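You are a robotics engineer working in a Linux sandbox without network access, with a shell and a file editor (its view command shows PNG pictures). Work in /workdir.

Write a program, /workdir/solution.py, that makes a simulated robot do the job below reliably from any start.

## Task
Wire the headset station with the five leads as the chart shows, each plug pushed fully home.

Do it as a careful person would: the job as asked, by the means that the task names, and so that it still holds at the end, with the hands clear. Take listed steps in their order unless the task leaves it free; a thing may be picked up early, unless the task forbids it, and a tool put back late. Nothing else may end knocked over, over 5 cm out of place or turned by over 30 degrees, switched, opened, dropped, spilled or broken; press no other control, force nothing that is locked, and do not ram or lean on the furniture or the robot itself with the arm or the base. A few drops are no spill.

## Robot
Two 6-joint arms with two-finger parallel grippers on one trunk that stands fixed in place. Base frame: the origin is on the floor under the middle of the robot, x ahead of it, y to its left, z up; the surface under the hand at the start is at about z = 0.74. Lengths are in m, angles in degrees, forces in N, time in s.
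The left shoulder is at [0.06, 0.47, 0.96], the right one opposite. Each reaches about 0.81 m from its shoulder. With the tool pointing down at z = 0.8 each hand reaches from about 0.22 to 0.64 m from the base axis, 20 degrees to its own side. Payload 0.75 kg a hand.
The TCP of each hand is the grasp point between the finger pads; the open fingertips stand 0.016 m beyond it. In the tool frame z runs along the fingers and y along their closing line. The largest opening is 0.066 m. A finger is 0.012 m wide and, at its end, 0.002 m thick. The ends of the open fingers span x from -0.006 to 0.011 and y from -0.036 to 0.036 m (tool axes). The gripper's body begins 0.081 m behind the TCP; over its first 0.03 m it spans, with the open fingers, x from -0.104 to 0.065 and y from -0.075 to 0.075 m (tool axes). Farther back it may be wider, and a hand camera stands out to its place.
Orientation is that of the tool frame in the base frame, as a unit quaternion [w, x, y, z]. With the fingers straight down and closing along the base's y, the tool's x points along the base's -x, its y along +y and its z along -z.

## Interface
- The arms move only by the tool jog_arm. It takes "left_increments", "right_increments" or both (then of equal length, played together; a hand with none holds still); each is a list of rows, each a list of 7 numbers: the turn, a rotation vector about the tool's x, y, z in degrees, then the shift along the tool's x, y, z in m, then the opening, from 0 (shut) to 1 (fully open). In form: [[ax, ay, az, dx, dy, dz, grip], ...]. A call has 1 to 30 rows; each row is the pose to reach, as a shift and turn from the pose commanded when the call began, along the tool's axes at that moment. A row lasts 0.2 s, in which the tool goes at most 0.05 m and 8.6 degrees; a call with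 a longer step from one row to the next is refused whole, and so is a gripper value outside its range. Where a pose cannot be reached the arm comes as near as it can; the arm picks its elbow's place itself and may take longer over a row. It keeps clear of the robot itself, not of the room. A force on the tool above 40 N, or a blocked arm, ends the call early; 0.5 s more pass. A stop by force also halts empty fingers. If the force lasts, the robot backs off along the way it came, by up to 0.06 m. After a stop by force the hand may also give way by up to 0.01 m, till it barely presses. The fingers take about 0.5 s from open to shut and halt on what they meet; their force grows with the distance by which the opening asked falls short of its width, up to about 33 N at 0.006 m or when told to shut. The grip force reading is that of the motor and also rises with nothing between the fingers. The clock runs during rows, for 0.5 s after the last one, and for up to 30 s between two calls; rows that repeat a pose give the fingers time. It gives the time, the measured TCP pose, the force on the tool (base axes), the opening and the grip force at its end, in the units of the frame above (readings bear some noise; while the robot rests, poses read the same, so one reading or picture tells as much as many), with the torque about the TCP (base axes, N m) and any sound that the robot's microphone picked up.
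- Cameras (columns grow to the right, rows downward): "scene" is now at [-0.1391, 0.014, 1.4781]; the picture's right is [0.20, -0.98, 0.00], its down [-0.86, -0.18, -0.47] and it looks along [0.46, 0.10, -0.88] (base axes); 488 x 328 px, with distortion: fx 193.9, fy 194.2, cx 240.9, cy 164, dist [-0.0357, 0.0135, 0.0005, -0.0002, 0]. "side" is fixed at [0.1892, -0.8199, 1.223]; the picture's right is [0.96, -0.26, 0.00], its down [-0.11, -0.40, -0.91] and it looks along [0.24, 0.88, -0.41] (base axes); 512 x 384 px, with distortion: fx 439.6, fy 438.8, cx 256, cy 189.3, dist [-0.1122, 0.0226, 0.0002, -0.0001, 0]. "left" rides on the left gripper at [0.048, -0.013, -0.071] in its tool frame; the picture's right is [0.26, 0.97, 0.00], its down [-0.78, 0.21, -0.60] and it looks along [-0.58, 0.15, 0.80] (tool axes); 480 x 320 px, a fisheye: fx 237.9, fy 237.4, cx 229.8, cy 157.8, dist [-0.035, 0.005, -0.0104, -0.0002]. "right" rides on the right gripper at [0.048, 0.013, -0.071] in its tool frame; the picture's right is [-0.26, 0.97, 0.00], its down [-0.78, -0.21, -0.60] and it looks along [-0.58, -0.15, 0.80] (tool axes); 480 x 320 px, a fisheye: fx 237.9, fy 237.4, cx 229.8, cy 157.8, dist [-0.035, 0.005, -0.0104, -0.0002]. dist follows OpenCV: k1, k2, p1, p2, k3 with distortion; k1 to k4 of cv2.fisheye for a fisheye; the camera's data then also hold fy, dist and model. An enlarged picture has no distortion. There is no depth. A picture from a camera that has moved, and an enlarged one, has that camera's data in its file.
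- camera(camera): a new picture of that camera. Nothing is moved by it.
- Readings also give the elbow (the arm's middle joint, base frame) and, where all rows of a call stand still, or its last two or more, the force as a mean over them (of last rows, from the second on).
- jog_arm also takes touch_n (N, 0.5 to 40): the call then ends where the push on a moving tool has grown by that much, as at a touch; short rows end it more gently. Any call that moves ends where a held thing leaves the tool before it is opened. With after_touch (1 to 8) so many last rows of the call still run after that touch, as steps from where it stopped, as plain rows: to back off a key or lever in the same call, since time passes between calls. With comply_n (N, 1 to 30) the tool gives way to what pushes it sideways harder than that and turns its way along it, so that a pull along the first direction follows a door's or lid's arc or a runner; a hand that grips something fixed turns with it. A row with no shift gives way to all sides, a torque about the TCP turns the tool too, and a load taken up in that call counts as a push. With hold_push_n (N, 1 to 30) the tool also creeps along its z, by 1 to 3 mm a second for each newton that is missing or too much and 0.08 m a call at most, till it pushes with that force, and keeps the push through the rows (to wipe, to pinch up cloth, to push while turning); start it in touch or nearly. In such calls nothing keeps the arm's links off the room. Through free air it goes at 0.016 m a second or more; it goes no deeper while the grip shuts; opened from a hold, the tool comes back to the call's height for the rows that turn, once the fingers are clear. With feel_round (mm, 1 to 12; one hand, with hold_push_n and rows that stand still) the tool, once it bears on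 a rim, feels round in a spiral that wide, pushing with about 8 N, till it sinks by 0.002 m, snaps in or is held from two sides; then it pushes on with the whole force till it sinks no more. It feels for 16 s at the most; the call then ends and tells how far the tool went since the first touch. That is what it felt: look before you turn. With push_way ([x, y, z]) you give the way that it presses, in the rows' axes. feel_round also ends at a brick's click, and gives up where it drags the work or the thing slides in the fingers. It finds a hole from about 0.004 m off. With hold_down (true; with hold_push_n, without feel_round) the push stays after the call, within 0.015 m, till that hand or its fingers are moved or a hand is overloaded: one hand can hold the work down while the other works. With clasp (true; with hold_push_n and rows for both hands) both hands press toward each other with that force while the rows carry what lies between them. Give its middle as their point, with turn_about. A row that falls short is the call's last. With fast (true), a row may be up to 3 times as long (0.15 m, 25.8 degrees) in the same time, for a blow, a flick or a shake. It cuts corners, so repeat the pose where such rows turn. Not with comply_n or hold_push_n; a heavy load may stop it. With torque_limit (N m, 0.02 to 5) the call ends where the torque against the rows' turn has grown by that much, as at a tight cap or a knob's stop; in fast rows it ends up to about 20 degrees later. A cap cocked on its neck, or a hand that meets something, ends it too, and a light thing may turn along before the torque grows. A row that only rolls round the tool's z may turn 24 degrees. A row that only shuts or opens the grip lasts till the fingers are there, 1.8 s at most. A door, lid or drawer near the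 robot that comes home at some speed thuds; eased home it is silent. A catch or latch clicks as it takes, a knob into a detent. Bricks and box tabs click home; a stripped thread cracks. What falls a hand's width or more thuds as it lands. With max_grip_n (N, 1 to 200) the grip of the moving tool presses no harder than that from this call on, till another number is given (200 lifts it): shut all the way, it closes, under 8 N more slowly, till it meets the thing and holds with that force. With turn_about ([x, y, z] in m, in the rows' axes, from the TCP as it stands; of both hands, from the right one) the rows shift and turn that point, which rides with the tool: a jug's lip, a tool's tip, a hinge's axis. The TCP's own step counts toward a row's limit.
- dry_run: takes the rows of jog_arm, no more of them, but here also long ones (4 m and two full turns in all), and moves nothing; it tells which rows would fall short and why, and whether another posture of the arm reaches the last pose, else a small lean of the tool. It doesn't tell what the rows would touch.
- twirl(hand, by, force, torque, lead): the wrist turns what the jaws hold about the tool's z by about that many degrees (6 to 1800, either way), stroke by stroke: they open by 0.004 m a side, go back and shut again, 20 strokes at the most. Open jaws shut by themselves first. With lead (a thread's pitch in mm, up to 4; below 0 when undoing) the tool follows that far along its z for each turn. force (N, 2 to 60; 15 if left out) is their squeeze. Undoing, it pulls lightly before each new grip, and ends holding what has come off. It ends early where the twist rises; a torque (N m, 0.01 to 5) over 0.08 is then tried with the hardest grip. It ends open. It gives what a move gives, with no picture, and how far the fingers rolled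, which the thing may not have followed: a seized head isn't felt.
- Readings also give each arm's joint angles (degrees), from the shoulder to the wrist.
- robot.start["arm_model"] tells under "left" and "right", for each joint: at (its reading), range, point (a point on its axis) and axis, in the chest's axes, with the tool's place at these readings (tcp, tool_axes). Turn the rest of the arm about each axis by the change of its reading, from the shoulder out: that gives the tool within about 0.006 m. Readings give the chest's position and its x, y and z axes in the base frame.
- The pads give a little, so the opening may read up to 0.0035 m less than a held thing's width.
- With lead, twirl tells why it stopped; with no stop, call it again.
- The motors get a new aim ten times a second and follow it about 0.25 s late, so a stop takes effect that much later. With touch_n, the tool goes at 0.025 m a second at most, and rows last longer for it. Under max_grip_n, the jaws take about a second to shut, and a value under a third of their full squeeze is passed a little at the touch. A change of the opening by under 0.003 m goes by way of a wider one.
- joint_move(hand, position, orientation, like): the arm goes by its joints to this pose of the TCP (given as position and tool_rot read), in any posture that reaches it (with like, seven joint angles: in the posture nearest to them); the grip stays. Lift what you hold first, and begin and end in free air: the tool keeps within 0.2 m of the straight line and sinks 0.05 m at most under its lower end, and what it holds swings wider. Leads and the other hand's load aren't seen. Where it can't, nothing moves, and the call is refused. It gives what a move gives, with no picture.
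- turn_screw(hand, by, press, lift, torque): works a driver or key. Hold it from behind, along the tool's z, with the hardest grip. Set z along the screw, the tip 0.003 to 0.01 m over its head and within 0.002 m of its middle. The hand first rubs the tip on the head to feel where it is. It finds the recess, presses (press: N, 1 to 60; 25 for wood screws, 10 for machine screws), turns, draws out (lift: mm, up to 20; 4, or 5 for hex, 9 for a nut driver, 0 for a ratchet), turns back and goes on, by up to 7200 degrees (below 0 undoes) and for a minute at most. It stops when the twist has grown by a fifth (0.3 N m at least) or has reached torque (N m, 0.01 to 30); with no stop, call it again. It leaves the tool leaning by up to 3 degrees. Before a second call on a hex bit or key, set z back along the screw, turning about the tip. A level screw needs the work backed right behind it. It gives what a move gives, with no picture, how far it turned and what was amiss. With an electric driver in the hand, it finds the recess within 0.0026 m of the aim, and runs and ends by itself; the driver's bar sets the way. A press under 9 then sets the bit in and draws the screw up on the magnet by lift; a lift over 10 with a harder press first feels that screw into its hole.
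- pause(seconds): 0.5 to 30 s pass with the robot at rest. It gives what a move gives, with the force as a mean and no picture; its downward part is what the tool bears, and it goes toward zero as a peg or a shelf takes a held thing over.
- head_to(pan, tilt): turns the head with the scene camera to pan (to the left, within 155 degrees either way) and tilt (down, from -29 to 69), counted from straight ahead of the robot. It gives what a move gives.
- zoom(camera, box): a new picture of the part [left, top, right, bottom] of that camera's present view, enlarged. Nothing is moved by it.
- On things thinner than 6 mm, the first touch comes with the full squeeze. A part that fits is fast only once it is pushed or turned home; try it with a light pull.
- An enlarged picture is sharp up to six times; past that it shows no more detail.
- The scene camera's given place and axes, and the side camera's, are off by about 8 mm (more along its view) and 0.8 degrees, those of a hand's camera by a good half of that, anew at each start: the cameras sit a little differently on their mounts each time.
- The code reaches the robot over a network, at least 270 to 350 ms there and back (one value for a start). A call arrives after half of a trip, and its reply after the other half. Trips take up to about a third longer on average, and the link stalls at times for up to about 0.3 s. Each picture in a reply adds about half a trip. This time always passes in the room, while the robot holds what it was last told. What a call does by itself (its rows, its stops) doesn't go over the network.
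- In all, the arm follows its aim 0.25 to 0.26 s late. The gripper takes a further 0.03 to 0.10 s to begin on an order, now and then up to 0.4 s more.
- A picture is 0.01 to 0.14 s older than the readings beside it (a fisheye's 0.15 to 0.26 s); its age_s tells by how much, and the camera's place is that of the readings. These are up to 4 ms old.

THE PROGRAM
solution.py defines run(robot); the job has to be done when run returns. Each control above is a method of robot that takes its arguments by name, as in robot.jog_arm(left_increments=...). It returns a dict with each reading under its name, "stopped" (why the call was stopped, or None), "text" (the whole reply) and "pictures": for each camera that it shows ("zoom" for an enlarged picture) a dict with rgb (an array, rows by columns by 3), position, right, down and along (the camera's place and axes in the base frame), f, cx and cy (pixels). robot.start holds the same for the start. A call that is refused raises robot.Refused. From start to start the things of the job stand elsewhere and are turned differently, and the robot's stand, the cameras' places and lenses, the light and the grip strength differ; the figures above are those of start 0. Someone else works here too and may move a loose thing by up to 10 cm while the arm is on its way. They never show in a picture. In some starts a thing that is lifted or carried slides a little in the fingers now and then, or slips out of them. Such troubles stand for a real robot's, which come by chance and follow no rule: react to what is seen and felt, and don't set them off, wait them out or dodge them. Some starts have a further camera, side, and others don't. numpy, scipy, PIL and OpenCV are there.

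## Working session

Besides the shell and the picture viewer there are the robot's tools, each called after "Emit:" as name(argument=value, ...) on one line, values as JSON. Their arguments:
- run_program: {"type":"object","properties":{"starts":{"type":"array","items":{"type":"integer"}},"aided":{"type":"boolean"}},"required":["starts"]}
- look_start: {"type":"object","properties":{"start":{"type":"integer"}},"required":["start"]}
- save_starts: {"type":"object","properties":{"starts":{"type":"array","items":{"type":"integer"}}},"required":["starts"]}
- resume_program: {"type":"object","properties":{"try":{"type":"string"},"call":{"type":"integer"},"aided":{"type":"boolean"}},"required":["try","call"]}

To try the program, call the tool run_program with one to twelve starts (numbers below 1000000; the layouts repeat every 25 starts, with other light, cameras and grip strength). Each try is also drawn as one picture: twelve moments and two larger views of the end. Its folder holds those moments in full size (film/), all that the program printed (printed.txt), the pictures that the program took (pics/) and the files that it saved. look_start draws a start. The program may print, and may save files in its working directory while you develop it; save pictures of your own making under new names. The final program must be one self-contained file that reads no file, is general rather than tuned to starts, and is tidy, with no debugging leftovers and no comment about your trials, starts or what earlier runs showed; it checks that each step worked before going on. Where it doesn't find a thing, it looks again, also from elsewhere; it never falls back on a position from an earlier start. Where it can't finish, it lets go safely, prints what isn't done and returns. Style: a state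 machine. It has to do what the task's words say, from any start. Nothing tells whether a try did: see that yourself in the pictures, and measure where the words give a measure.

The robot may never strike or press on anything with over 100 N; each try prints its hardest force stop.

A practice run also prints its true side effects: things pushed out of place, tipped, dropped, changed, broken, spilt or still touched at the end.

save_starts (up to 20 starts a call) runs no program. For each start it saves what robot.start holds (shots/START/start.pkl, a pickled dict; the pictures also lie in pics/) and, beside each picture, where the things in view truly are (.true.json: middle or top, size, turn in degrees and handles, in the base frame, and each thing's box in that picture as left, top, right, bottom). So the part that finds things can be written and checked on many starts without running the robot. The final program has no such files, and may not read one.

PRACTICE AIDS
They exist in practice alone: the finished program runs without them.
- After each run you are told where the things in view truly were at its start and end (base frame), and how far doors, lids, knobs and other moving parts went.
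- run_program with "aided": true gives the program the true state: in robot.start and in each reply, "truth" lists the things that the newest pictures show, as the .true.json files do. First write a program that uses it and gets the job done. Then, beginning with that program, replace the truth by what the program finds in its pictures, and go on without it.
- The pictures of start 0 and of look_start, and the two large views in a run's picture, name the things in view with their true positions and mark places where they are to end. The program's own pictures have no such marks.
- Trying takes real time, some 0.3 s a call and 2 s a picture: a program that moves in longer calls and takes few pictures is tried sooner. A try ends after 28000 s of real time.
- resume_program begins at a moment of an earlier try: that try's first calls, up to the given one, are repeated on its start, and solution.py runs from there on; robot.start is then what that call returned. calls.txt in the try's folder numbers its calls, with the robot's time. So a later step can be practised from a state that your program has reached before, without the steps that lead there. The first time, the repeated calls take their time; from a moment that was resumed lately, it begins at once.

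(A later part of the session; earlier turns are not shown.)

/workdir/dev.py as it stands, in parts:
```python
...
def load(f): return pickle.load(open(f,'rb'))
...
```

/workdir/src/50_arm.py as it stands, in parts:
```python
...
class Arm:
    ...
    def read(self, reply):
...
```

```bash
cd /workdir; cat src/50_arm.py src/55_hand.py xlib3.py dev.py exp.py mkexp.sh plugcal.py silcal.py
```

```text
# ---------------------------------------------------------------------------------------------
# Moving an arm whose joints are soft and stick
# ---------------------------------------------------------------------------------------------

ROW_SHIFT, ROW_TURN = 0.048, math.radians(8.3)


def jacobian(side, joints):
    """How the TCP shifts (m) and turns (rad) in the base frame, per degree of each joint."""
    here, columns = forward(side, joints), []
    for change in np.eye(6) * 0.01:
        there = forward(side, joints + change)
        columns.append(step_of(pose(there[:3, 3] - here[:3, 3], there[:3, :3] @ here[:3, :3].T)) / 0.01)
    return np.array(columns).T


def line(start, end, shift=0.028, degrees=5.5):
    """Poses from start, left out, to end, in steps no longer than those given."""
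    whole = step_of(inverse(start) @ end)
    count = math.ceil(max(np.linalg.norm(whole[:3]) / shift, math.degrees(np.linalg.norm(whole[3:])) / degrees, 1))
    return [start @ pose_of(whole * k / count) for k in range(1, count + 1)]


class Arm:
    """One arm. Each joint trails its command by sag + drag the way it moves; both are learnt as it goes."""

    def __init__(self, robot, side):
        self.robot, self.side = robot, side
        self.read(robot.start)
        self.command = self.pose.copy()
        self.opening = min(self.width, FULL_OPENING)
        self.trail = np.array([[0, 0.17], [-0.2, 0.75], [0.1, 0.4], [0, 0.2], [-0.1, 0.25], [0, 0.25]])
        self.doubt = np.array([np.diag([0.1, 0.06]) ** 2 * scale for scale in (1, 10, 5, 2, 3, 2)])

    def read(self, reply):
        w, x, y, z = reply[self.side + "_tool_rot"]
        told = pose(reply[self.side + "_position"], Rotation.from_quat([x, y, z, w]).as_matrix())
        joints = np.delete(np.array(reply[self.side + "_joint angles"], float), 2)
        model, slope = forward(self.side, joints), jacobian(self.side, joints)[:3]
        gain = slope.T @ np.linalg.inv(slope @ slope.T + np.eye(3) * (0.1 * MM / 0.05) ** 2)
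        self.joints = joints + gain @ (told - model)[:3, 3]
        self.pose = forward(self.side, self.joints)
        self.width = reply[self.side + "_width"]
        self.force = np.array(reply[self.side + "_wrist_force"])
        self.reply = reply

    def play(self, poses, **options):
        """Commands these poses as they are, one a row. False if the arm was stopped or fell short."""
        rows, last = [], self.command
        for goal in poses:
            rows += line(last, goal, ROW_SHIFT, math.degrees(ROW_TURN))
            last = goal
        for first in range(0, len(rows), 30):
            part = rows[first:first + 30]
            steps = [step_of(inverse(self.command) @ goal) for goal in part]
            grip = self.opening / FULL_OPENING
            increments = [[*map(math.degrees, step[3:]), *map(float, step[:3]), grip] for step in steps]
            reply = self.robot.jog_arm(**{self.side + "_increments": increments}, **options)
            self.read(reply)
            self.command = part[-1]
            if reply["stopped"] or "out of reach" in reply["text"]:
                self.command = self.pose.copy()
                return False
        return True

    def follow(self, path, learn=True, **options):
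        """Takes the tool itself through these poses, by commanding each joint ahead of them."""
        start = self.joints
        joints = np.array([start] + [backward(self.side, goal) for goal in path])
        joints = np.degrees(np.unwrap(np.radians(joints), axis=0))
        ways = np.sign(np.diff(joints, axis=0)) * (np.abs(np.diff(joints, axis=0)) * len(path) > 0.03)
        sag, drag = self.trail.T
        aims = [joints[0] + sag + drag * ways[0]] + list(joints[1:] + sag + drag * ways)
        aims += [aims[-1]] * 2 + [joints[-1] + sag]
        done = self.play([forward(self.side, aim) for aim in aims], **options)
        if done and learn:
            self.learn(aims[-2] - self.joints, ways[-1], self.joints - start, joints[-1] - joints[-min(6, len(joints))])
        return done

    def learn(self, behind, ways, moved, lately):
        travel = min(np.abs(moved[:3]).max() / 15, 1.5)
        for joint in range(6):
            self.doubt[joint] += np.diag([0.02 + 0.2 * travel, 0.01 + 0.05 * travel]) ** 2 * (3 if joint == 1 else 1)
            if ways[joint] * lately[joint] > 0.06:
                seen = np.array([1, ways[joint]])
                gain = self.doubt[joint] @ seen / (seen @ self.doubt[joint] @ seen + 0.05 ** 2)
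                self.trail[joint] += gain * np.clip(behind[joint] - seen @ self.trail[joint], -0.8, 0.8)
                self.doubt[joint] -= np.outer(gain, seen @ self.doubt[joint])
        self.trail[:, 1] = np.clip(self.trail[:, 1], 0.03, 1.6)

    def move(self, goal, shift=0.028, **options):
        return self.follow(line(self.pose, goal, shift), **options)

    def grip(self, opening, rows=3, **options):
        self.opening = min(max(opening, 0.0), FULL_OPENING)
        return self.play([self.command] * rows, **options)


class Hand(Arm):
    """An arm with its camera."""

    def __init__(self, robot, side):
        super().__init__(robot, side)
        self.lens = robot.start["pictures"][side]
        self.mount = inverse(self.pose) @ View(self.lens).pose

    def pixel(self, point):
        """Where a point of the tool frame appears in the camera's whole, fisheye picture."""
        x, y, z = apply(inverse(self.mount), point)
        off_axis = math.atan2(math.hypot(x, y), z)
        radius = off_axis * np.polyval([*self.lens["dist"][::-1], 1], off_axis ** 2)
        return np.array([self.lens["cx"], self.lens["cy"]]) + self.lens["f"] * radius * unit([x, y])

    def look(self, point, size):
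        """A view so many pixels of the whole picture wide, round a point of the tool frame."""
        height, width = self.lens["rgb"].shape[:2]
        u, v = np.clip(self.pixel(point), size / 2, [width - size / 2, height - size / 2])
        reply = self.robot.zoom(camera=self.side, box=[float(x) for x in (u - size / 2, v - size / 2, u + size / 2, v + size / 2)])
        view = View(reply["pictures"]["zoom"])
        view.pose = self.pose @ self.mount
        view.hidden = view.covered([apply(inverse(self.mount), part) for part in fingers(self.width)], view.f / 80)
        return view


import pickle, os, time, sys
np.set_printoptions(precision=2,suppress=True,linewidth=200)
def six(T): return step_of(T)/spread(1,1)
def say(*a):
    with open('out.txt','a') as f: print(*a,file=f)
class Spy:
    """records pictures and calls"""
    def __init__(s,robot): s.r=robot; s.start=robot.start; s.Refused=robot.Refused; s.n=0; s.calls=0; s.truth=robot.start.get('truth'); s.last=robot.start; s.tag=''; s.extra=None
    def __getattr__(s,name):
        f=getattr(s.r,name)
        def call(**kw):
            r=f(**kw); s.calls+=1
            if name=='zoom':
                s.n+=1; os.makedirs('v',exist_ok=True); s.truth=r.get('truth'); p=r['pictures']['zoom']; fn=f'v/{s.n:03d}_{kw["camera"]}{s.tag}'
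                pickle.dump(dict(pic=p,cam=kw['camera'],truth=s.truth,extra=s.extra,read={k:v for k,v in s.last.items() if k not in('pictures','arm_model')}),open(fn+'.pkl','wb'))
                cv2.imwrite(fn+'.png',p['rgb'][:,:,::-1])
            elif 'left_position' in r:
                s.last=r
                ex=[l for l in r['text'].split('\n') if not l.startswith(('left_','right_','chest','head','clock','left joints','right joints','stops so'))]
                if ex: say('   >>',s.calls,name,r['stopped'],ex)
            return r
        return call
def true_plugs(R,colour): return [t for t in R.truth if t['name']==colour+' plug']
def tpose(t,plug): return pose(t['centre'],turn('z',t['yaw']+90))@pose([(t['size'][2]/2-plug.tip[0]*MM),0,0])
def table_mask(v,xmax=0.52):
    vv,uu=np.mgrid[:v.height,:v.width]; P=table_points(v,np.stack([uu,vv],-1))
    return (P[...,0]<xmax)&(P[...,0]>0.2)&(v.hidden==0)
def save_state(R,H,name,**kw):
    pickle.dump(dict(calls=R.calls,H={h:{k:v for k,v in vars(a).items() if k not in('robot','reply')} for h,a in H.items()},**kw),open(name+'.state','wb')); say('STATE',name,R.calls)
def load_state(R,f):
    d=pickle.load(open(f,'rb')); H={}
    for h,v in d['H'].items():
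        a=Hand.__new__(Hand); a.__dict__.update(v); a.robot=R; H[h]=a
    R.calls=d['calls']; return H,d
def calib(R,a):
    a.move(aim([0.31,0.42*SIDE[a.side],0.84],0,-5)); R.tag='_mount'
    v=a.look([0,0,0.0],300); v.hidden[:]=0; m=fit_mount(v,a.mount,a.width); say('mount',None if m is None else (m-a.mount)[:3,3]/MM)
    if m is not None: a.mount=m
def held_at(plug,tilt,back=None):
    """tool pose in the plug's frame"""
    back=plug.body[0]/2 if back is None else back
    t=math.radians(tilt); tipz=(-plug.body[2]/2+0.7+5*math.sin(abs(t)))*MM
    return aim([-back*MM+(tipz*-1)*math.tan(t),0,tipz],0,tilt)@pose([0,0,-0.016])
def see_plug(R,a,colour,plug,near,size=170):
    R.tag='_'+colour; v=a.look(apply(inverse(a.pose),apply(near,[-0.015,0,0])),size); m=table_mask(v)
    c=search_plugs(v,tints(v,m)[colour],m,plug); c=[x for x in c if x[0]>0.4]
    s,T=min(c,key=lambda x:np.linalg.norm((x[1]-near)[:3,3])); T=inverse(v.pose)@T
    f=fit_plug(v,plug,T,T,spread(20,[4,4,15])); say('plug',s,f.share,f.count,six(v.pose@f.pose)); return v.pose@f.pose
def pick(R,a,colour,plug,P,tilt):
    G=held_at(plug,tilt); flat=lambda P:pose(P[:3,3],turn('z',heading(P)))
    a.opening=0.05
    a.move(pose([0,0,0.07])@flat(P)@pose([0.02,0,0])@G); P=see_plug(R,a,colour,plug,P,220)
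    a.opening=plug.body[1]*MM+0.02
    a.move(pose([0,0,0.025])@flat(P)@G); P=see_plug(R,a,colour,plug,P)
    a.move(flat(P)@G,0.005); say('at',six(inverse(flat(P)@G)@a.pose),a.force)
    R.tag='_down'; a.look([0,0,0.01],170)
    a.grip(0,5); say('grip',a.width,a.reply[a.side+'_grasp_force'],a.force)
    a.move(pose([0,0,0.04])@a.pose,0.01); say('lifted',a.width)
    return see_held(R,a,plug,inverse(G))
def see_held(R,a,plug,P,size=170):
    R.tag='_held'; v=a.look([0,0,0.01],size); T=inverse(a.mount)@P
    f=max([fit_plug(v,plug,T@pose([x*MM,0,z*MM]),T,spread([5,1,4],[2,10,2])) for x,z in ((0,0),(3,0),(-3,0),(0,3),(0,-3))],key=lambda f:f.share*f.count)
    say('held',f.share,f.count,six(inverse(P)@a.mount@f.pose),f.sigma/spread(1,1)); return a.mount@f.pose
def see_face(R,a,dev,port,D,sure,size=200):
    R.tag='_face'; v=a.look(apply(inverse(a.pose),apply(D,[0,port.y*MM,0.006])),size)
    f=fit_face(v,dev,port,inverse(v.pose)@D,sure)
    say('face',None if f is None else (f.share,f.count,six(v.pose@f.pose@pose([0,port.y*MM,0])))); return None if f is None else v.pose@f.pose
import glob,pickle,time,sys,os
for _f in sorted(glob.glob('/workdir/src/*.py')): exec(compile(open(_f).read(),_f,'exec'))
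from mont import mont
np.set_printoptions(precision=2,suppress=True,linewidth=200)
def load(f): return pickle.load(open(f,'rb'))
def six(T): return step_of(T)/spread(1,1)
def bgr(v,gain=1.4): return np.clip(v.rgb*gain,0,255).astype(np.uint8)[...,::-1].copy()
def draw(im,v,P,col=(0,255,0),k=1):
    for u,w in v.project(P):
        if abs(u)<5000 and abs(w)<5000: cv2.circle(im,(int(((u+.5)*k-.5)*16),int(((w+.5)*k-.5)*16)),8,col,-1,cv2.LINE_AA,4)
def run(robot):
    R=Spy(robot); H={h:Hand(R,h) for h in SIDE}; t0=time.time(); log=[]
    for a in H.values(): a.move(aim([0.25,0.45*SIDE[a.side],1.0],0,10))
    for h,x,y,tilt in (('left',0.50,0.42,12),('left',0.38,0.2,15),('left',0.50,0.2,18),('left',0.50,0.0,30),('right',0.50,-0.1,24),('right',0.50,0.01,32)):
        a=H[h]; G=aim([x,y,0.835],0,tilt); a.move(G); q=backward(h,G); F=lambda q:forward(h,q)
        amp=np.array([1,2.8,-2,1.5,-1.5,1.5])
        for s in (1,-1,1,-1):
            a.play([F(q-s*amp)]*3); a.play([F(q-s*amp*k) for k in (.75,.5,.25,0)]+[G]*2); e1=q-a.joints
            a.play([G]*3); e2=q-a.joints
            A=np.array([0.4,2.6,-1.0,0.6,-0.6,0.6]); a.play([F(q+A*(1-0.07*k)*(-1)**k) for k in range(10)]+[G]); e3=q-a.joints
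            log.append((h,q,s,e1,e2,e3)); say(h,y,s,e1,e2-e1,e3)
        if y==0: a.move(aim([0.25,0.45,1.0],0,10))
    pickle.dump(log,open('log.pkl','wb')); say(time.time()-t0)
cat src/*.py xlib3.py exp.py > solution.py
exec(open('/workdir/silcal.py').read())
BALL=unit(np.array([v for v in itertools.product((-1,-.4,0,.4,1),repeat=3) if max(np.abs(v))==1]))
def solids(g,rnd):
    L,W,H,r,tl,tw,th,ch,cl,bl,b0,b1=g
    R=ring(1,24)
    if rnd:
        body=np.vstack([np.c_[np.full(24,x),R*rr] for x,rr in ((0,W/2-r),(-.3*r,W/2-.3*r),(-r,W/2),(-L+r,W/2),(-L+.3*r,W/2-.3*r),(-L,W/2-r))])
        tip=np.vstack([np.c_[np.full(24,x),R*rr] for x,rr in ((0,tw/2),(tl-cl,tw/2),(tl,tw/2-ch))])
    else:
        body=np.vstack([[-L/2,0,0]+s*(np.array([L,W,H])/2-r)+r*BALL[(BALL*s>=0).all(1)] for s in np.array(list(itertools.product((-1,1),repeat=3)))])
        tip=np.array([[x,a*(tw/2-c),b*(th/2-c)] for x,c in ((0,0),(tl-cl,0),(tl,ch)) for a in (-1,1) for b in (-1,1)])
    boot=np.vstack([np.c_[np.full(24,x),R*rr] for x,rr in ((-L,b0),(-L-bl,b1))])
    return [body*MM,tip*MM,boot*MM]
def tool(d):
    h=d['cam']; q=d['read'][h+'_tool_rot']; return pose(d['read'][h+'_position'],Rotation.from_quat(q[1:]+q[:1]).as_matrix())
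if __name__=='__main__':
  name=sys.argv[1]
  SET={'A':([4,5,6,13,14,15],[32,18,9.5,1.2,9,12,4.5,1,1.8,9,3.6,2.6],50),'RJ':([16,17,18],[28,14,13,1.2,13,11.7,8,1,1.8,9,3.6,2.6],50),'DC':([19,20,21],[30,12,12,1.2,9,5.5,5.5,1,1.8,9,3.6,2.6],48)}
  CEN={4:(290,212),5:(318,285),6:(298,232),13:(230,232),14:(266,225),15:(253,220),16:(230,238),17:(262,218),18:(260,222),19:(228,252),20:(266,222),21:(262,228)}
  ns,g0,tot=SET[name]; g0=np.array(g0,float); NG=len(g0); sc=[]; P0=[]
  for k,n in enumerate(ns):
    d=load(glob.glob(f'runs/006_start18/v/{n:03d}*.pkl')[0]); v=View(d['pic']); h=d['cam']
    mount=inverse(tool(d))@v.pose
    v.hidden=cv2.dilate(((v.grey<38)&(np.ptp(v.smooth,axis=2)<12)).astype(np.uint8),np.ones((9,9)))&v.covered([apply(inverse(mount),P) for P in fingers(0.066)],80)
    c=[t for t in d['truth'] if 'plug' in t['name'] and abs(t['size'][2]-tot*MM)<1e-4 and abs(t['size'][0]-g0[1]*MM)<1e-4]
    T=min([inverse(v.pose)@pose(t['centre'],turn('z',t['yaw']+90))@pose([(tot/2-g0[4])*MM,0,0]) for t in c],key=lambda T:np.linalg.norm(v.project(T[:3,3])-CEN[n]))
    mid=apply(T,[-g0[0]/2*MM,0,0]); T[:3,3]+=v.ray(CEN[n])*mid[2]-mid
    S=solids(g0,name=='DC'); img=v.smooth
    def model(p):
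        return Edges.join([outline(v,p,S[0],v.hidden|v.covered([apply(p,S[2])],3),0),outline(v,p,S[2],v.hidden|v.covered([apply(p,S[0])],3),0)])
    f=max([fit_edges(v,img,model,pose(T[:3,3]*s,T[:3,:3]@turn('z',a)),T,spread(20,5),np.array([4,3,3,2,2,1,1,.6])*MM) for s in (.9,1,1.1) for a in (-5,0,5)],key=lambda f:f.share)
    print(n,f.share,f.count,six(inverse(T)@f.pose),f.sigma/spread(1,1),v.f,f.pose[2,3])
    def fn(p,k=k,T=f.pose): return [apply(T@pose_of(p[NG+6*k:NG+6*k+6]*spread(1,1)),s) for s in solids(p[:NG],name=='DC')]
    sc.append((v,img,fn,[[2],[0],[0]],[0,0,0]))
  p0=np.r_[g0,np.zeros(6*len(ns))]; sig=np.r_[3,.003,.5,.5,3,1,1,.3,.5,3,1,1,np.tile([5,5,5,3,3,3],len(ns))]
  p,obs=calibrate(p0,sig,sc,[12,8,5,3,3]); print('L,W,H,r,tl,tw,th,ch,cl,bl,b0,b1',p[:NG]); print(p[NG:].reshape(-1,6))
  show(sc,p,obs,f'tmp/{name}.png',3,1,1.3)
# generic multi-view silhouette calibration
exec(open('/workdir/dev.py').read())
from scipy.optimize import least_squares
def samples(view,solids,blockers,spacing=3.0,extra=None,margin=2):
    out=[]
    for s,P in enumerate(solids):
        if blockers[s] is None: continue
        idx=view.hull(P); px=view.project(P)[idx]; nxt=np.roll(np.arange(len(idx)),-1)
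        L=np.linalg.norm(px[nxt]-px,axis=1); ends=np.cumsum(L)
        if ends[-1]>20000: spacing=ends[-1]/6000
        marks=np.arange(spacing/2,ends[-1],spacing); k=np.searchsorted(ends,marks); t=1-(ends[k]-marks)/L[k]
        i,j=idx[k],idx[nxt[k]]
        t=t*P[i,2]/(t*P[i,2]+(1-t)*P[j,2])
        Q=P[i]*(1-t[:,None])+P[j]*t[:,None]
        hid=view.covered([solids[b] for b in blockers[s]],margin)|view.hidden
        if extra is not None: hid|=extra
        ok=view.visible(view.project(Q),hid)
        out.append((s,i[ok],j[ok],t[ok]))
    return out
def pts(solids,S): return np.vstack([solids[s][i]*(1-t[:,None])+solids[s][j]*t[:,None] for s,i,j,t in S])
def calibrate(p0,sig,scenes,reaches,verbose=True):
    # scenes: list of (view,image,fn(p)->solids,blockers,sign)
    p=p0.copy()
    for reach in reaches:
        obs=[]
        for view,image,fn,blk,sign in scenes:
            so=fn(p); S=samples(view,so,blk); Q=pts(so,S)
            al=unit(np.vstack([so[s][j]-so[s][i] for s,i,j,t in S])); ac=np.vstack([np.tile(so[s].mean(0),(len(i),1)) for s,i,j,t in S])
            n3=np.cross(Q,al); n3*=np.sign((n3*(Q-ac)).sum(1))[:,None]
            sg=np.concatenate([np.full(len(i),sign[s]) for s,i,j,t in S])
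            px,nm,off,con=seek_edges(view,image,np.eye(4),Edges(Q,al,unit(n3),sg,np.ones(len(Q))),reach)
            w=np.clip(con/(0.4*max(np.percentile(con,70),1)),0,1)
            obs.append((S,px+nm*off[:,None],nm,w))
        def res(p,split=False):
            r=[w*((tg-sc[0].project(pts(sc[2](p),S)))*nm).sum(1) for sc,(S,tg,nm,w) in zip(scenes,obs)]
            if split: return r
            r=np.concatenate(r); c=max(0.25*reach,0.5)
            return np.r_[np.sign(r)*c*np.sqrt(np.log1p((r/c)**2)),(p-p0)/sig]
        p=least_squares(res,p,x_scale=sig,max_nfev=8).x
        if verbose: print(reach,np.array([np.median(np.abs(r)) for r in res(p,True)]))
    return p,obs
def show(scenes,p,obs,out,cols=4,k=1,gain=1.6):
    ims=[]
    for (view,image,fn,blk,sign),(S,tg,nm,w) in zip(scenes,obs):
        im=cv2.resize(bgr(view,gain),None,fx=k,fy=k,interpolation=cv2.INTER_CUBIC); draw(im,view,pts(fn(p),S),(0,255,0),k); ims.append(im)
    mont(ims,out,cols,480*k)
```

View /workdir/start0/pics/000_scene.png

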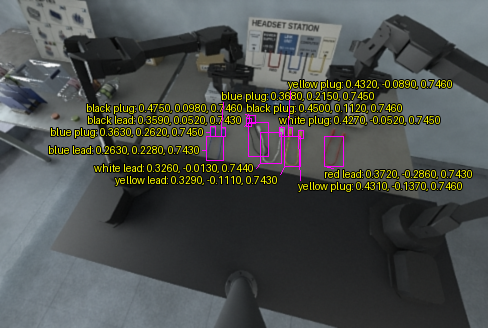

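```bash
cd /workdir; cat mont.py; ls runs/012_start0/v runs/009_start0/v runs/010*/v runs/011*/v; python3 mont.py tmp/a.png 3 400 runs/012_start0/v/003*.png runs/012_start0/v/004*.png runs/012_start0/v/005*.png runs/012_start2/v/003*.png runs/012_start2/v/004*.png runs/012_start2/v/005*.png runs/012_start10/v/003*.png runs/012_start10/v/004*.png runs/012_start10/v/005*.png
```

```text
import sys, cv2, numpy as np, os
def mont(files,out,cols=3,h=480,label=True):
    ims=[]
    for f in files:
        im=cv2.imread(f) if isinstance(f,str) else f
        im=cv2.resize(im,(int(im.shape[1]*h/im.shape[0]),h),interpolation=cv2.INTER_AREA if im.shape[0]>h else cv2.INTER_CUBIC)
        if label and isinstance(f,str): cv2.putText(im,os.path.basename(f)[:-4],(4,14),0,0.45,(0,255,255),1)
        ims.append(im)
    rows=[np.hstack(ims[i:i+cols]) for i in range(0,len(ims),cols)]
    W=max(r.shape[1] for r in rows)
    cv2.imwrite(out,np.vstack([np.pad(r,((0,0),(0,W-r.shape[1]),(0,0))) for r in rows]))
if __name__=='__main__':
    mont(sys.argv[4:],sys.argv[1],int(sys.argv[2]),int(sys.argv[3]))
runs/009_start0/v:
001_right_mount.pkl
001_right_mount.png
002_right_face.pkl
002_right_face.png
003_right_face.pkl
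003_right_face.png
004_right_face.pkl
004_right_face.png
005_right_yellow.pkl
005_right_yellow.png
006_right_yellow.pkl
006_right_yellow.png
007_right_down.pkl
007_right_down.png
008_right_held.pkl
008_right_held.png
009_right_held.pkl
009_right_held.png
010_right_held.pkl
010_right_held.png

runs/010_start0/v:
001_right_held.pkl
001_right_held.png
002_right_held.pkl
002_right_held.png
003_right_held.pkl
003_right_held.png
004_right_held.pkl
004_right_held.png

runs/011_start0/v:
001_right_open.pkl
001_right_open.png
002_right_back.pkl
002_right_back.png
003_right_top.pkl
003_right_top.png
004_right_side.pkl
004_right_side.png
005_right_side2.pkl
005_right_side2.png

runs/012_start0/v:
001_left_mount.pkl
001_left_mount.png
002_right_mount.pkl
002_right_mount.png
003_scene_wide.pkl
003_scene_wide.png
004_scene_l.pkl
004_scene_l.png
005_scene_r.pkl
005_scene_r.png
006_scene_chart.pkl
006_scene_chart.png
```

View /workdir/tmp/a.png

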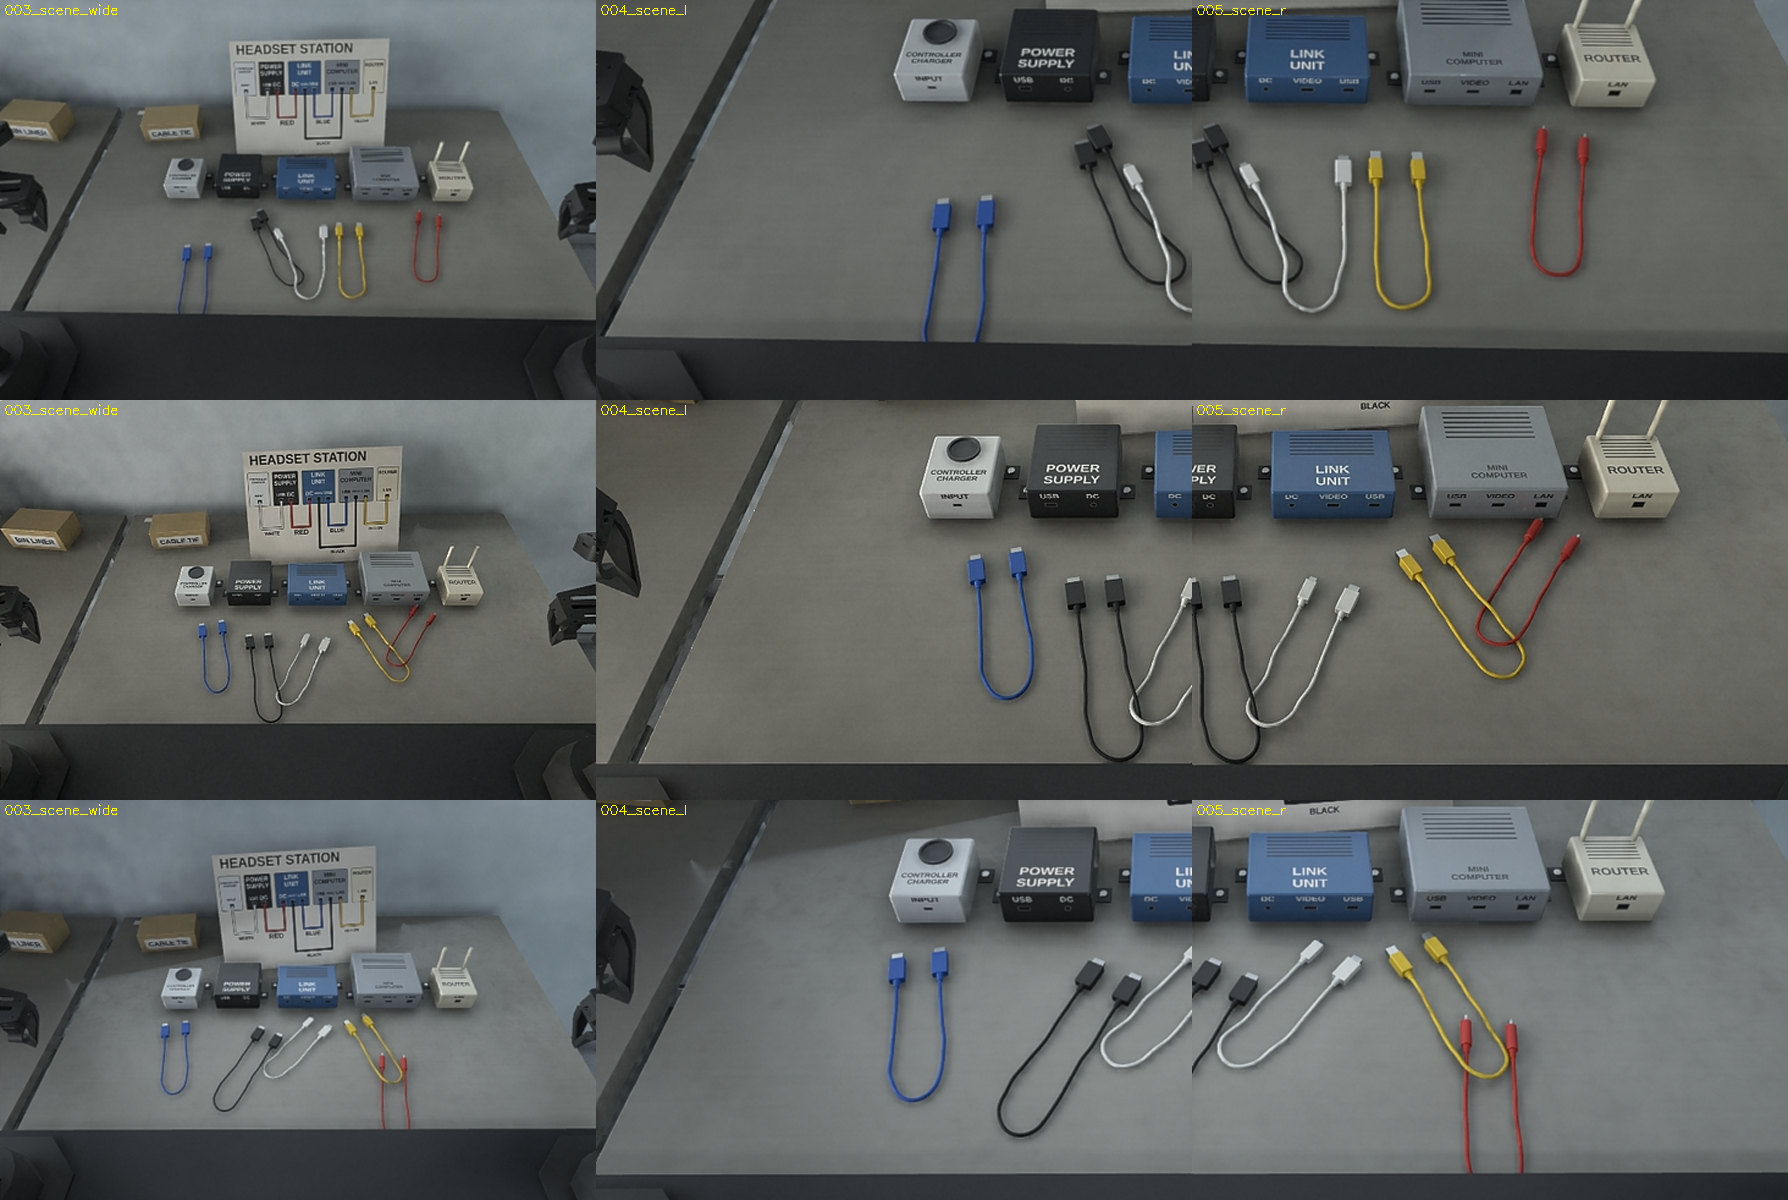

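```bash
cd /workdir; python3 mont.py tmp/a.png 5 360 runs/009_start0/v/00[2-9]*.png runs/009_start0/v/010*.png runs/010_start0/v/*.png runs/011_start0/v/00[12]*.png; cat runs/009_start0/out.txt | cut -c1-200 | head -40
```

```text
mount [-2.63 -1.88  6.03]
face (0.99812734082397, 533, array([ 545.45, -261.17,  765.1 ,   -1.58,    0.46,    0.73]))
face (0.9973118279569892, 371, array([ 543.43, -259.77,  765.75,   -1.71,    0.75,    0.79]))
face (0.9974554707379135, 392, array([ 543.26, -259.78,  766.06,   -1.66,    0.89,    0.71]))
plug 1.0 0.9685990338164252 135 [ 449.72 -137.42  748.09   -1.51    0.41   -0.66]
plug 1.0 0.9687662675689744 205 [ 448.22 -135.63  748.28   -1.33   -0.11   -0.52]
at [ 0.86  0.22 -0.05  0.09 -0.   -0.37] [ 1.1  1.  -0.1]
grip 0.0135 33.5 [1.8 1.2 0.1]
lifted 0.0135
held 0.9512195121951219 138 [ 0.09 -0.31  1.04 -0.93 -1.89 -1.86] [0.36 0.07 0.39 0.85 0.91 0.27]
held 0.90625 120 [ 0.14  0.06  0.07  0.18 -0.95  0.3 ] [0.37 0.08 0.44 0.82 1.19 0.31]
pre [-20.46   0.74   0.16   0.22  -0.06  -0.07] [ 1.6  1.1 -2.2]
pre [-19.14  -0.     0.02   0.03  -0.02   0.05] [ 1.9  2.3 -1. ]
held 0.9239574816026166 127 [-0.28  0.07  0.09 -0.27  0.95  0.08] [0.37 0.07 0.4  0.81 1.01 0.26]
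[{'name': 'yellow plug', 'centre': [0.437, -0.094, 0.746], 'size': [0.014, 0.013, 0.05], 'yaw': -39.0, 'tilt': 90, 'foot_top_z': [0.74, 0.753]}, {'name': 'yellow plug', 'centre': [0.508, -0.262, 0.766
STATE pre 25
35.41626954078674
```

View /workdir/tmp/a.png

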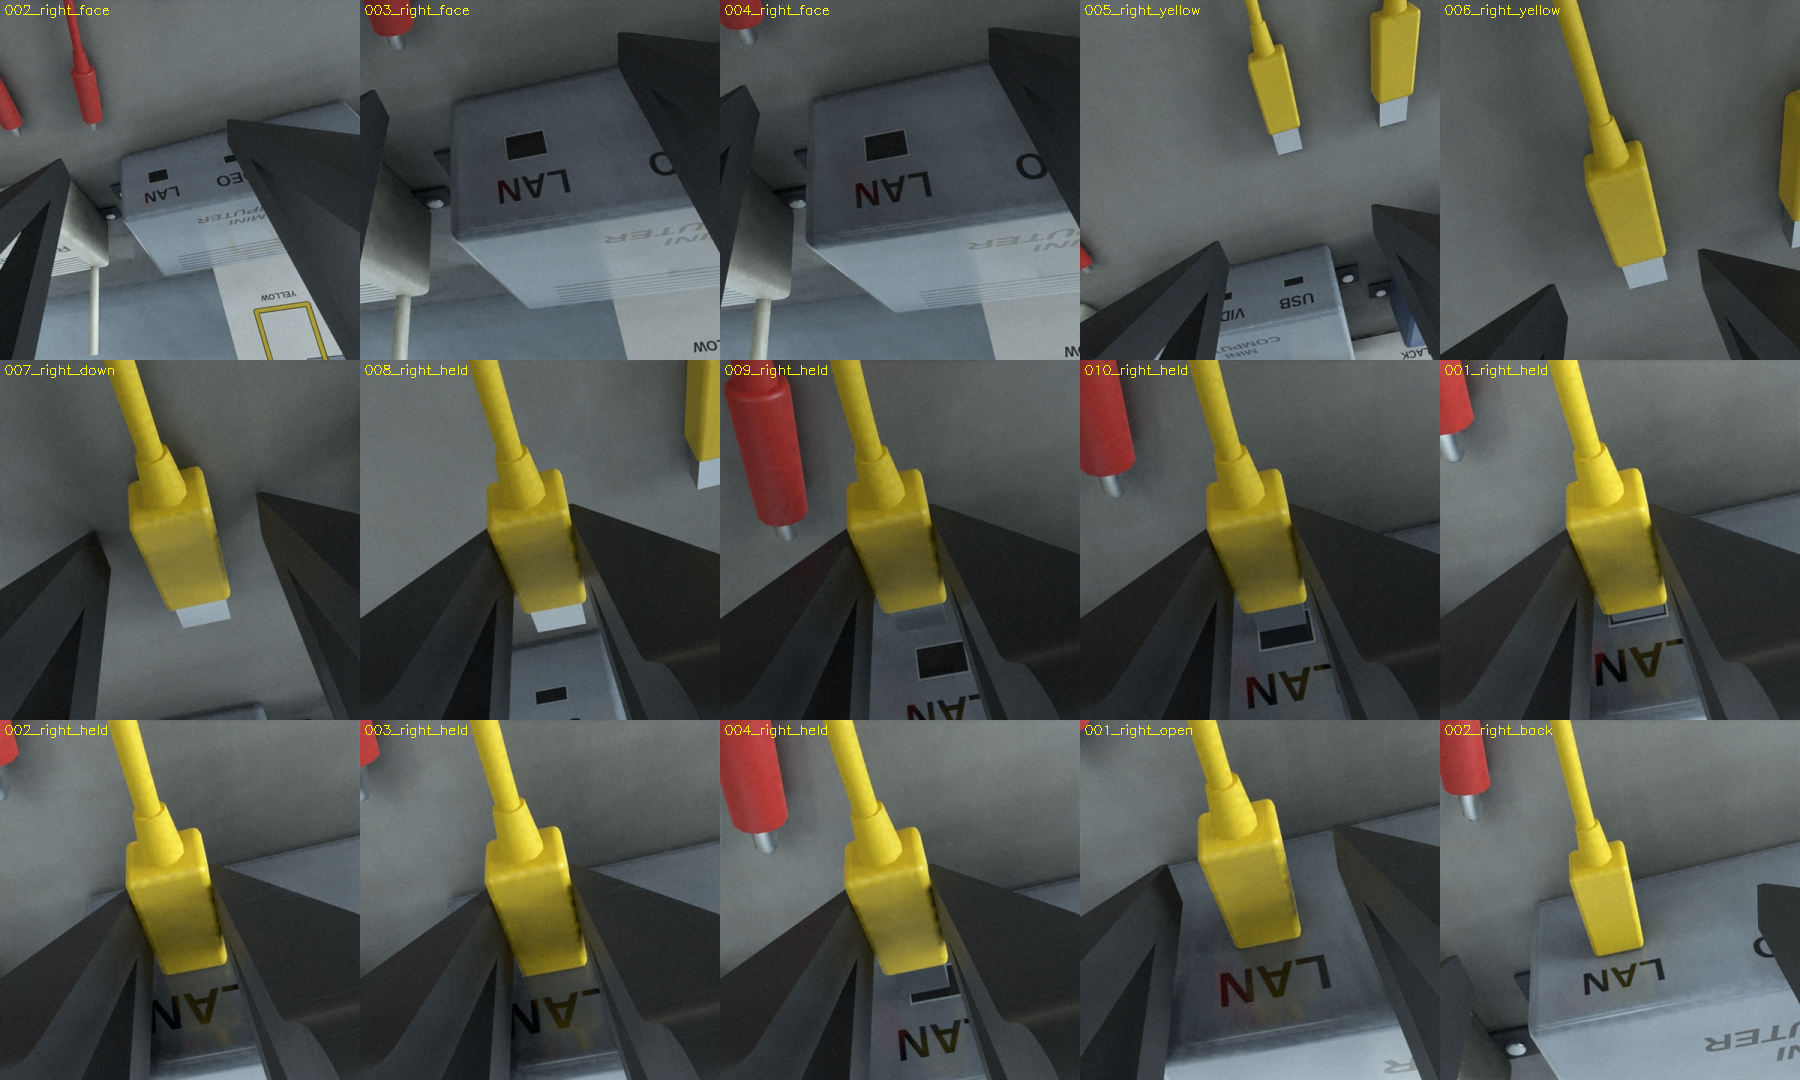

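```bash
cd /workdir; cat > tmp/t1.py <<'EOF'
exec(open('/workdir/dev.py').read())
s=load('shots/0/start.pkl')
print({k:(v if not hasattr(v,'shape') else v.shape) for k,v in s['pictures']['scene'].items()})
print([ (j['range']) for j in s['arm_model']['left']['joints']] if 'joints' in s['arm_model']['left'] else s['arm_model']['left'])
d=load('runs/012_start0/v/003_scene_wide.pkl'); print({k:(v if not hasattr(v,'shape') else v.shape) for k,v in d['pic'].items()})
d=load('runs/012_start0/v/004_scene_l.pkl'); print({k:(v if not hasattr(v,'shape') else v.shape) for k,v in d['pic'].items()})
for t in d['truth']: print(t)
EOF
python3 tmp/t1.py
```

```text
{'position': (3,), 'right': (3,), 'down': (3,), 'along': (3,), 'f': 193.9, 'cx': 240.9, 'cy': 164.0, 'fy': 194.2, 'dist': (5,), 'model': 'radial', 'age_s': 0.047, 'rgb': (328, 488, 3)}
{'at': [43.29, 18.96, 0.0, 81.59, 0.07, 80.27, 43.25], 'range': [[-175.0, 175.0], [-104.0, 70.0], [0.0, 0.0], [2.0, 178.0], [-175.0, 175.0], [-105.0, 126.0], [-175.0, 175.0]], 'point': [[0.06, 0.47, -0.048], [0.06, 0.47, 0.0], [0.06, 0.47, 0.0], [0.1719, 0.3645, 0.2644], [0.3151, 0.2297, 0.2278], [0.3866, 0.1623, 0.2095], [0.3855, 0.1633, 0.1047]], 'axis': [[0.0, 0.0, -1.0], [0.6857, 0.7279, 0.0], [0.0, 0.0, 0.0], [0.6857, 0.7279, 0.0], [-0.7156, 0.6741, 0.183], [0.6855, 0.728, -0.0011], [0.0111, -0.0089, 0.9999]], 'slides': [False, False, False, False, False, False, False], 'tcp': [0.3845, 0.1641, 0.0097], 'tool_axes': [[-0.9999, -0.0004, 0.0103], [-0.0003, 1.0, 0.009], [-0.0103, 0.0089, -0.9999]]}
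{'position': (3,), 'right': (3,), 'down': (3,), 'along': (3,), 'f': 318.5, 'cx': 243.7, 'cy': 163.9, 'age_s': 0.043, 'rgb': (327, 488, 3)}
{'position': (3,), 'right': (3,), 'down': (3,), 'along': (3,), 'f': 662.5, 'cx': 472.3, 'cy': 86.7, 'age_s': 0.024, 'rgb': (327, 488, 3)}
{'name': 'white lead', 'centre': [0.326, -0.013, 0.744], 'corners': [[0.263, 0.004, 0.745], [0.262, -0.029, 0.742], [0.404, -0.052, 0.745], [0.402, 0.045, 0.745]], 'top_z': 0.746}
{'name': 'white plug', 'centre': [0.42, 0.054, 0.745], 'size': [0.014, 0.009, 0.044], 'yaw': -63.0, 'tilt': 89, 'foot_top_z': [0.74, 0.75]}
{'name': 'white plug', 'centre': [0.427, -0.052, 0.745], 'size': [0.018, 0.01, 0.05], 'yaw': -91.0, 'tilt': 90, 'foot_top_z': [0.74, 0.749]}
{'name': 'red lead', 'centre': [0.372, -0.286, 0.743], 'corners': [[0.306, -0.288, 0.742], [0.443, -0.329, 0.746], [0.455, -0.282, 0.746], [0.31, -0.254, 0.742]], 'top_z': 0.746}
{'name': 'red plug', 'centre': [0.477, -0.287, 0.746], 'size': [0.012, 0.012, 0.048], 'yaw': -104.0, 'tilt': 90, 'foot_top_z': [0.74, 0.752]}
{'name': 'red plug', 'centre': [0.465, -0.334, 0.746], 'size': [0.012, 0.012, 0.048], 'yaw': -104.0, 'tilt': 90, 'foot_top_z': [0.74, 0.752]}
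{'name': 'black lead', 'centre': [0.359, 0.052, 0.743], 'corners': [[0.288, 0.029, 0.742], [0.304, -0.004, 0.744], [0.455, 0.087, 0.746], [0.428, 0.105, 0.747]], 'top_z': 0.747}
{'name': 'black plug', 'centre': [0.45, 0.112, 0.746], 'size': [0.021, 0.011, 0.05], 'yaw': -72.0, 'tilt': 88, 'foot_top_z': [0.74, 0.753]}
{'name': 'black plug', 'centre': [0.475, 0.098, 0.746], 'size': [0.021, 0.011, 0.05], 'yaw': -62.0, 'tilt': 90, 'foot_top_z': [0.74, 0.752]}
{'name': 'blue lead', 'centre': [0.263, 0.228, 0.743], 'corners': [[0.2, 0.238, 0.742], [0.205, 0.206, 0.742], [0.345, 0.212, 0.745], [0.34, 0.26, 0.745]], 'top_z': 0.745}
{'name': 'blue plug', 'centre': [0.363, 0.262, 0.745], 'size': [0.018, 0.01, 0.05], 'yaw': -84.0, 'tilt': 90, 'foot_top_z': [0.74, 0.749]}
{'name': 'blue plug', 'centre': [0.368, 0.215, 0.745], 'size': [0.018, 0.01, 0.05], 'yaw': -84.0, 'tilt': 90, 'foot_top_z': [0.74, 0.749]}
{'name': 'yellow lead', 'centre': [0.329, -0.111, 0.743], 'corners': [[0.267, -0.094, 0.742], [0.27, -0.13, 0.742], [0.408, -0.137, 0.746], [0.409, -0.089, 0.746]], 'top_z': 0.747}
{'name': 'yellow plug', 'centre': [0.432, -0.089, 0.746], 'size': [0.014, 0.013, 0.05], 'yaw': -91.0, 'tilt': 90, 'foot_top_z': [0.74, 0.753]}
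{'name': 'yellow plug', 'centre': [0.431, -0.137, 0.746], 'size': [0.014, 0.013, 0.05], 'yaw': -91.0, 'tilt': 90, 'foot_top_z': [0.74, 0.753]}
```

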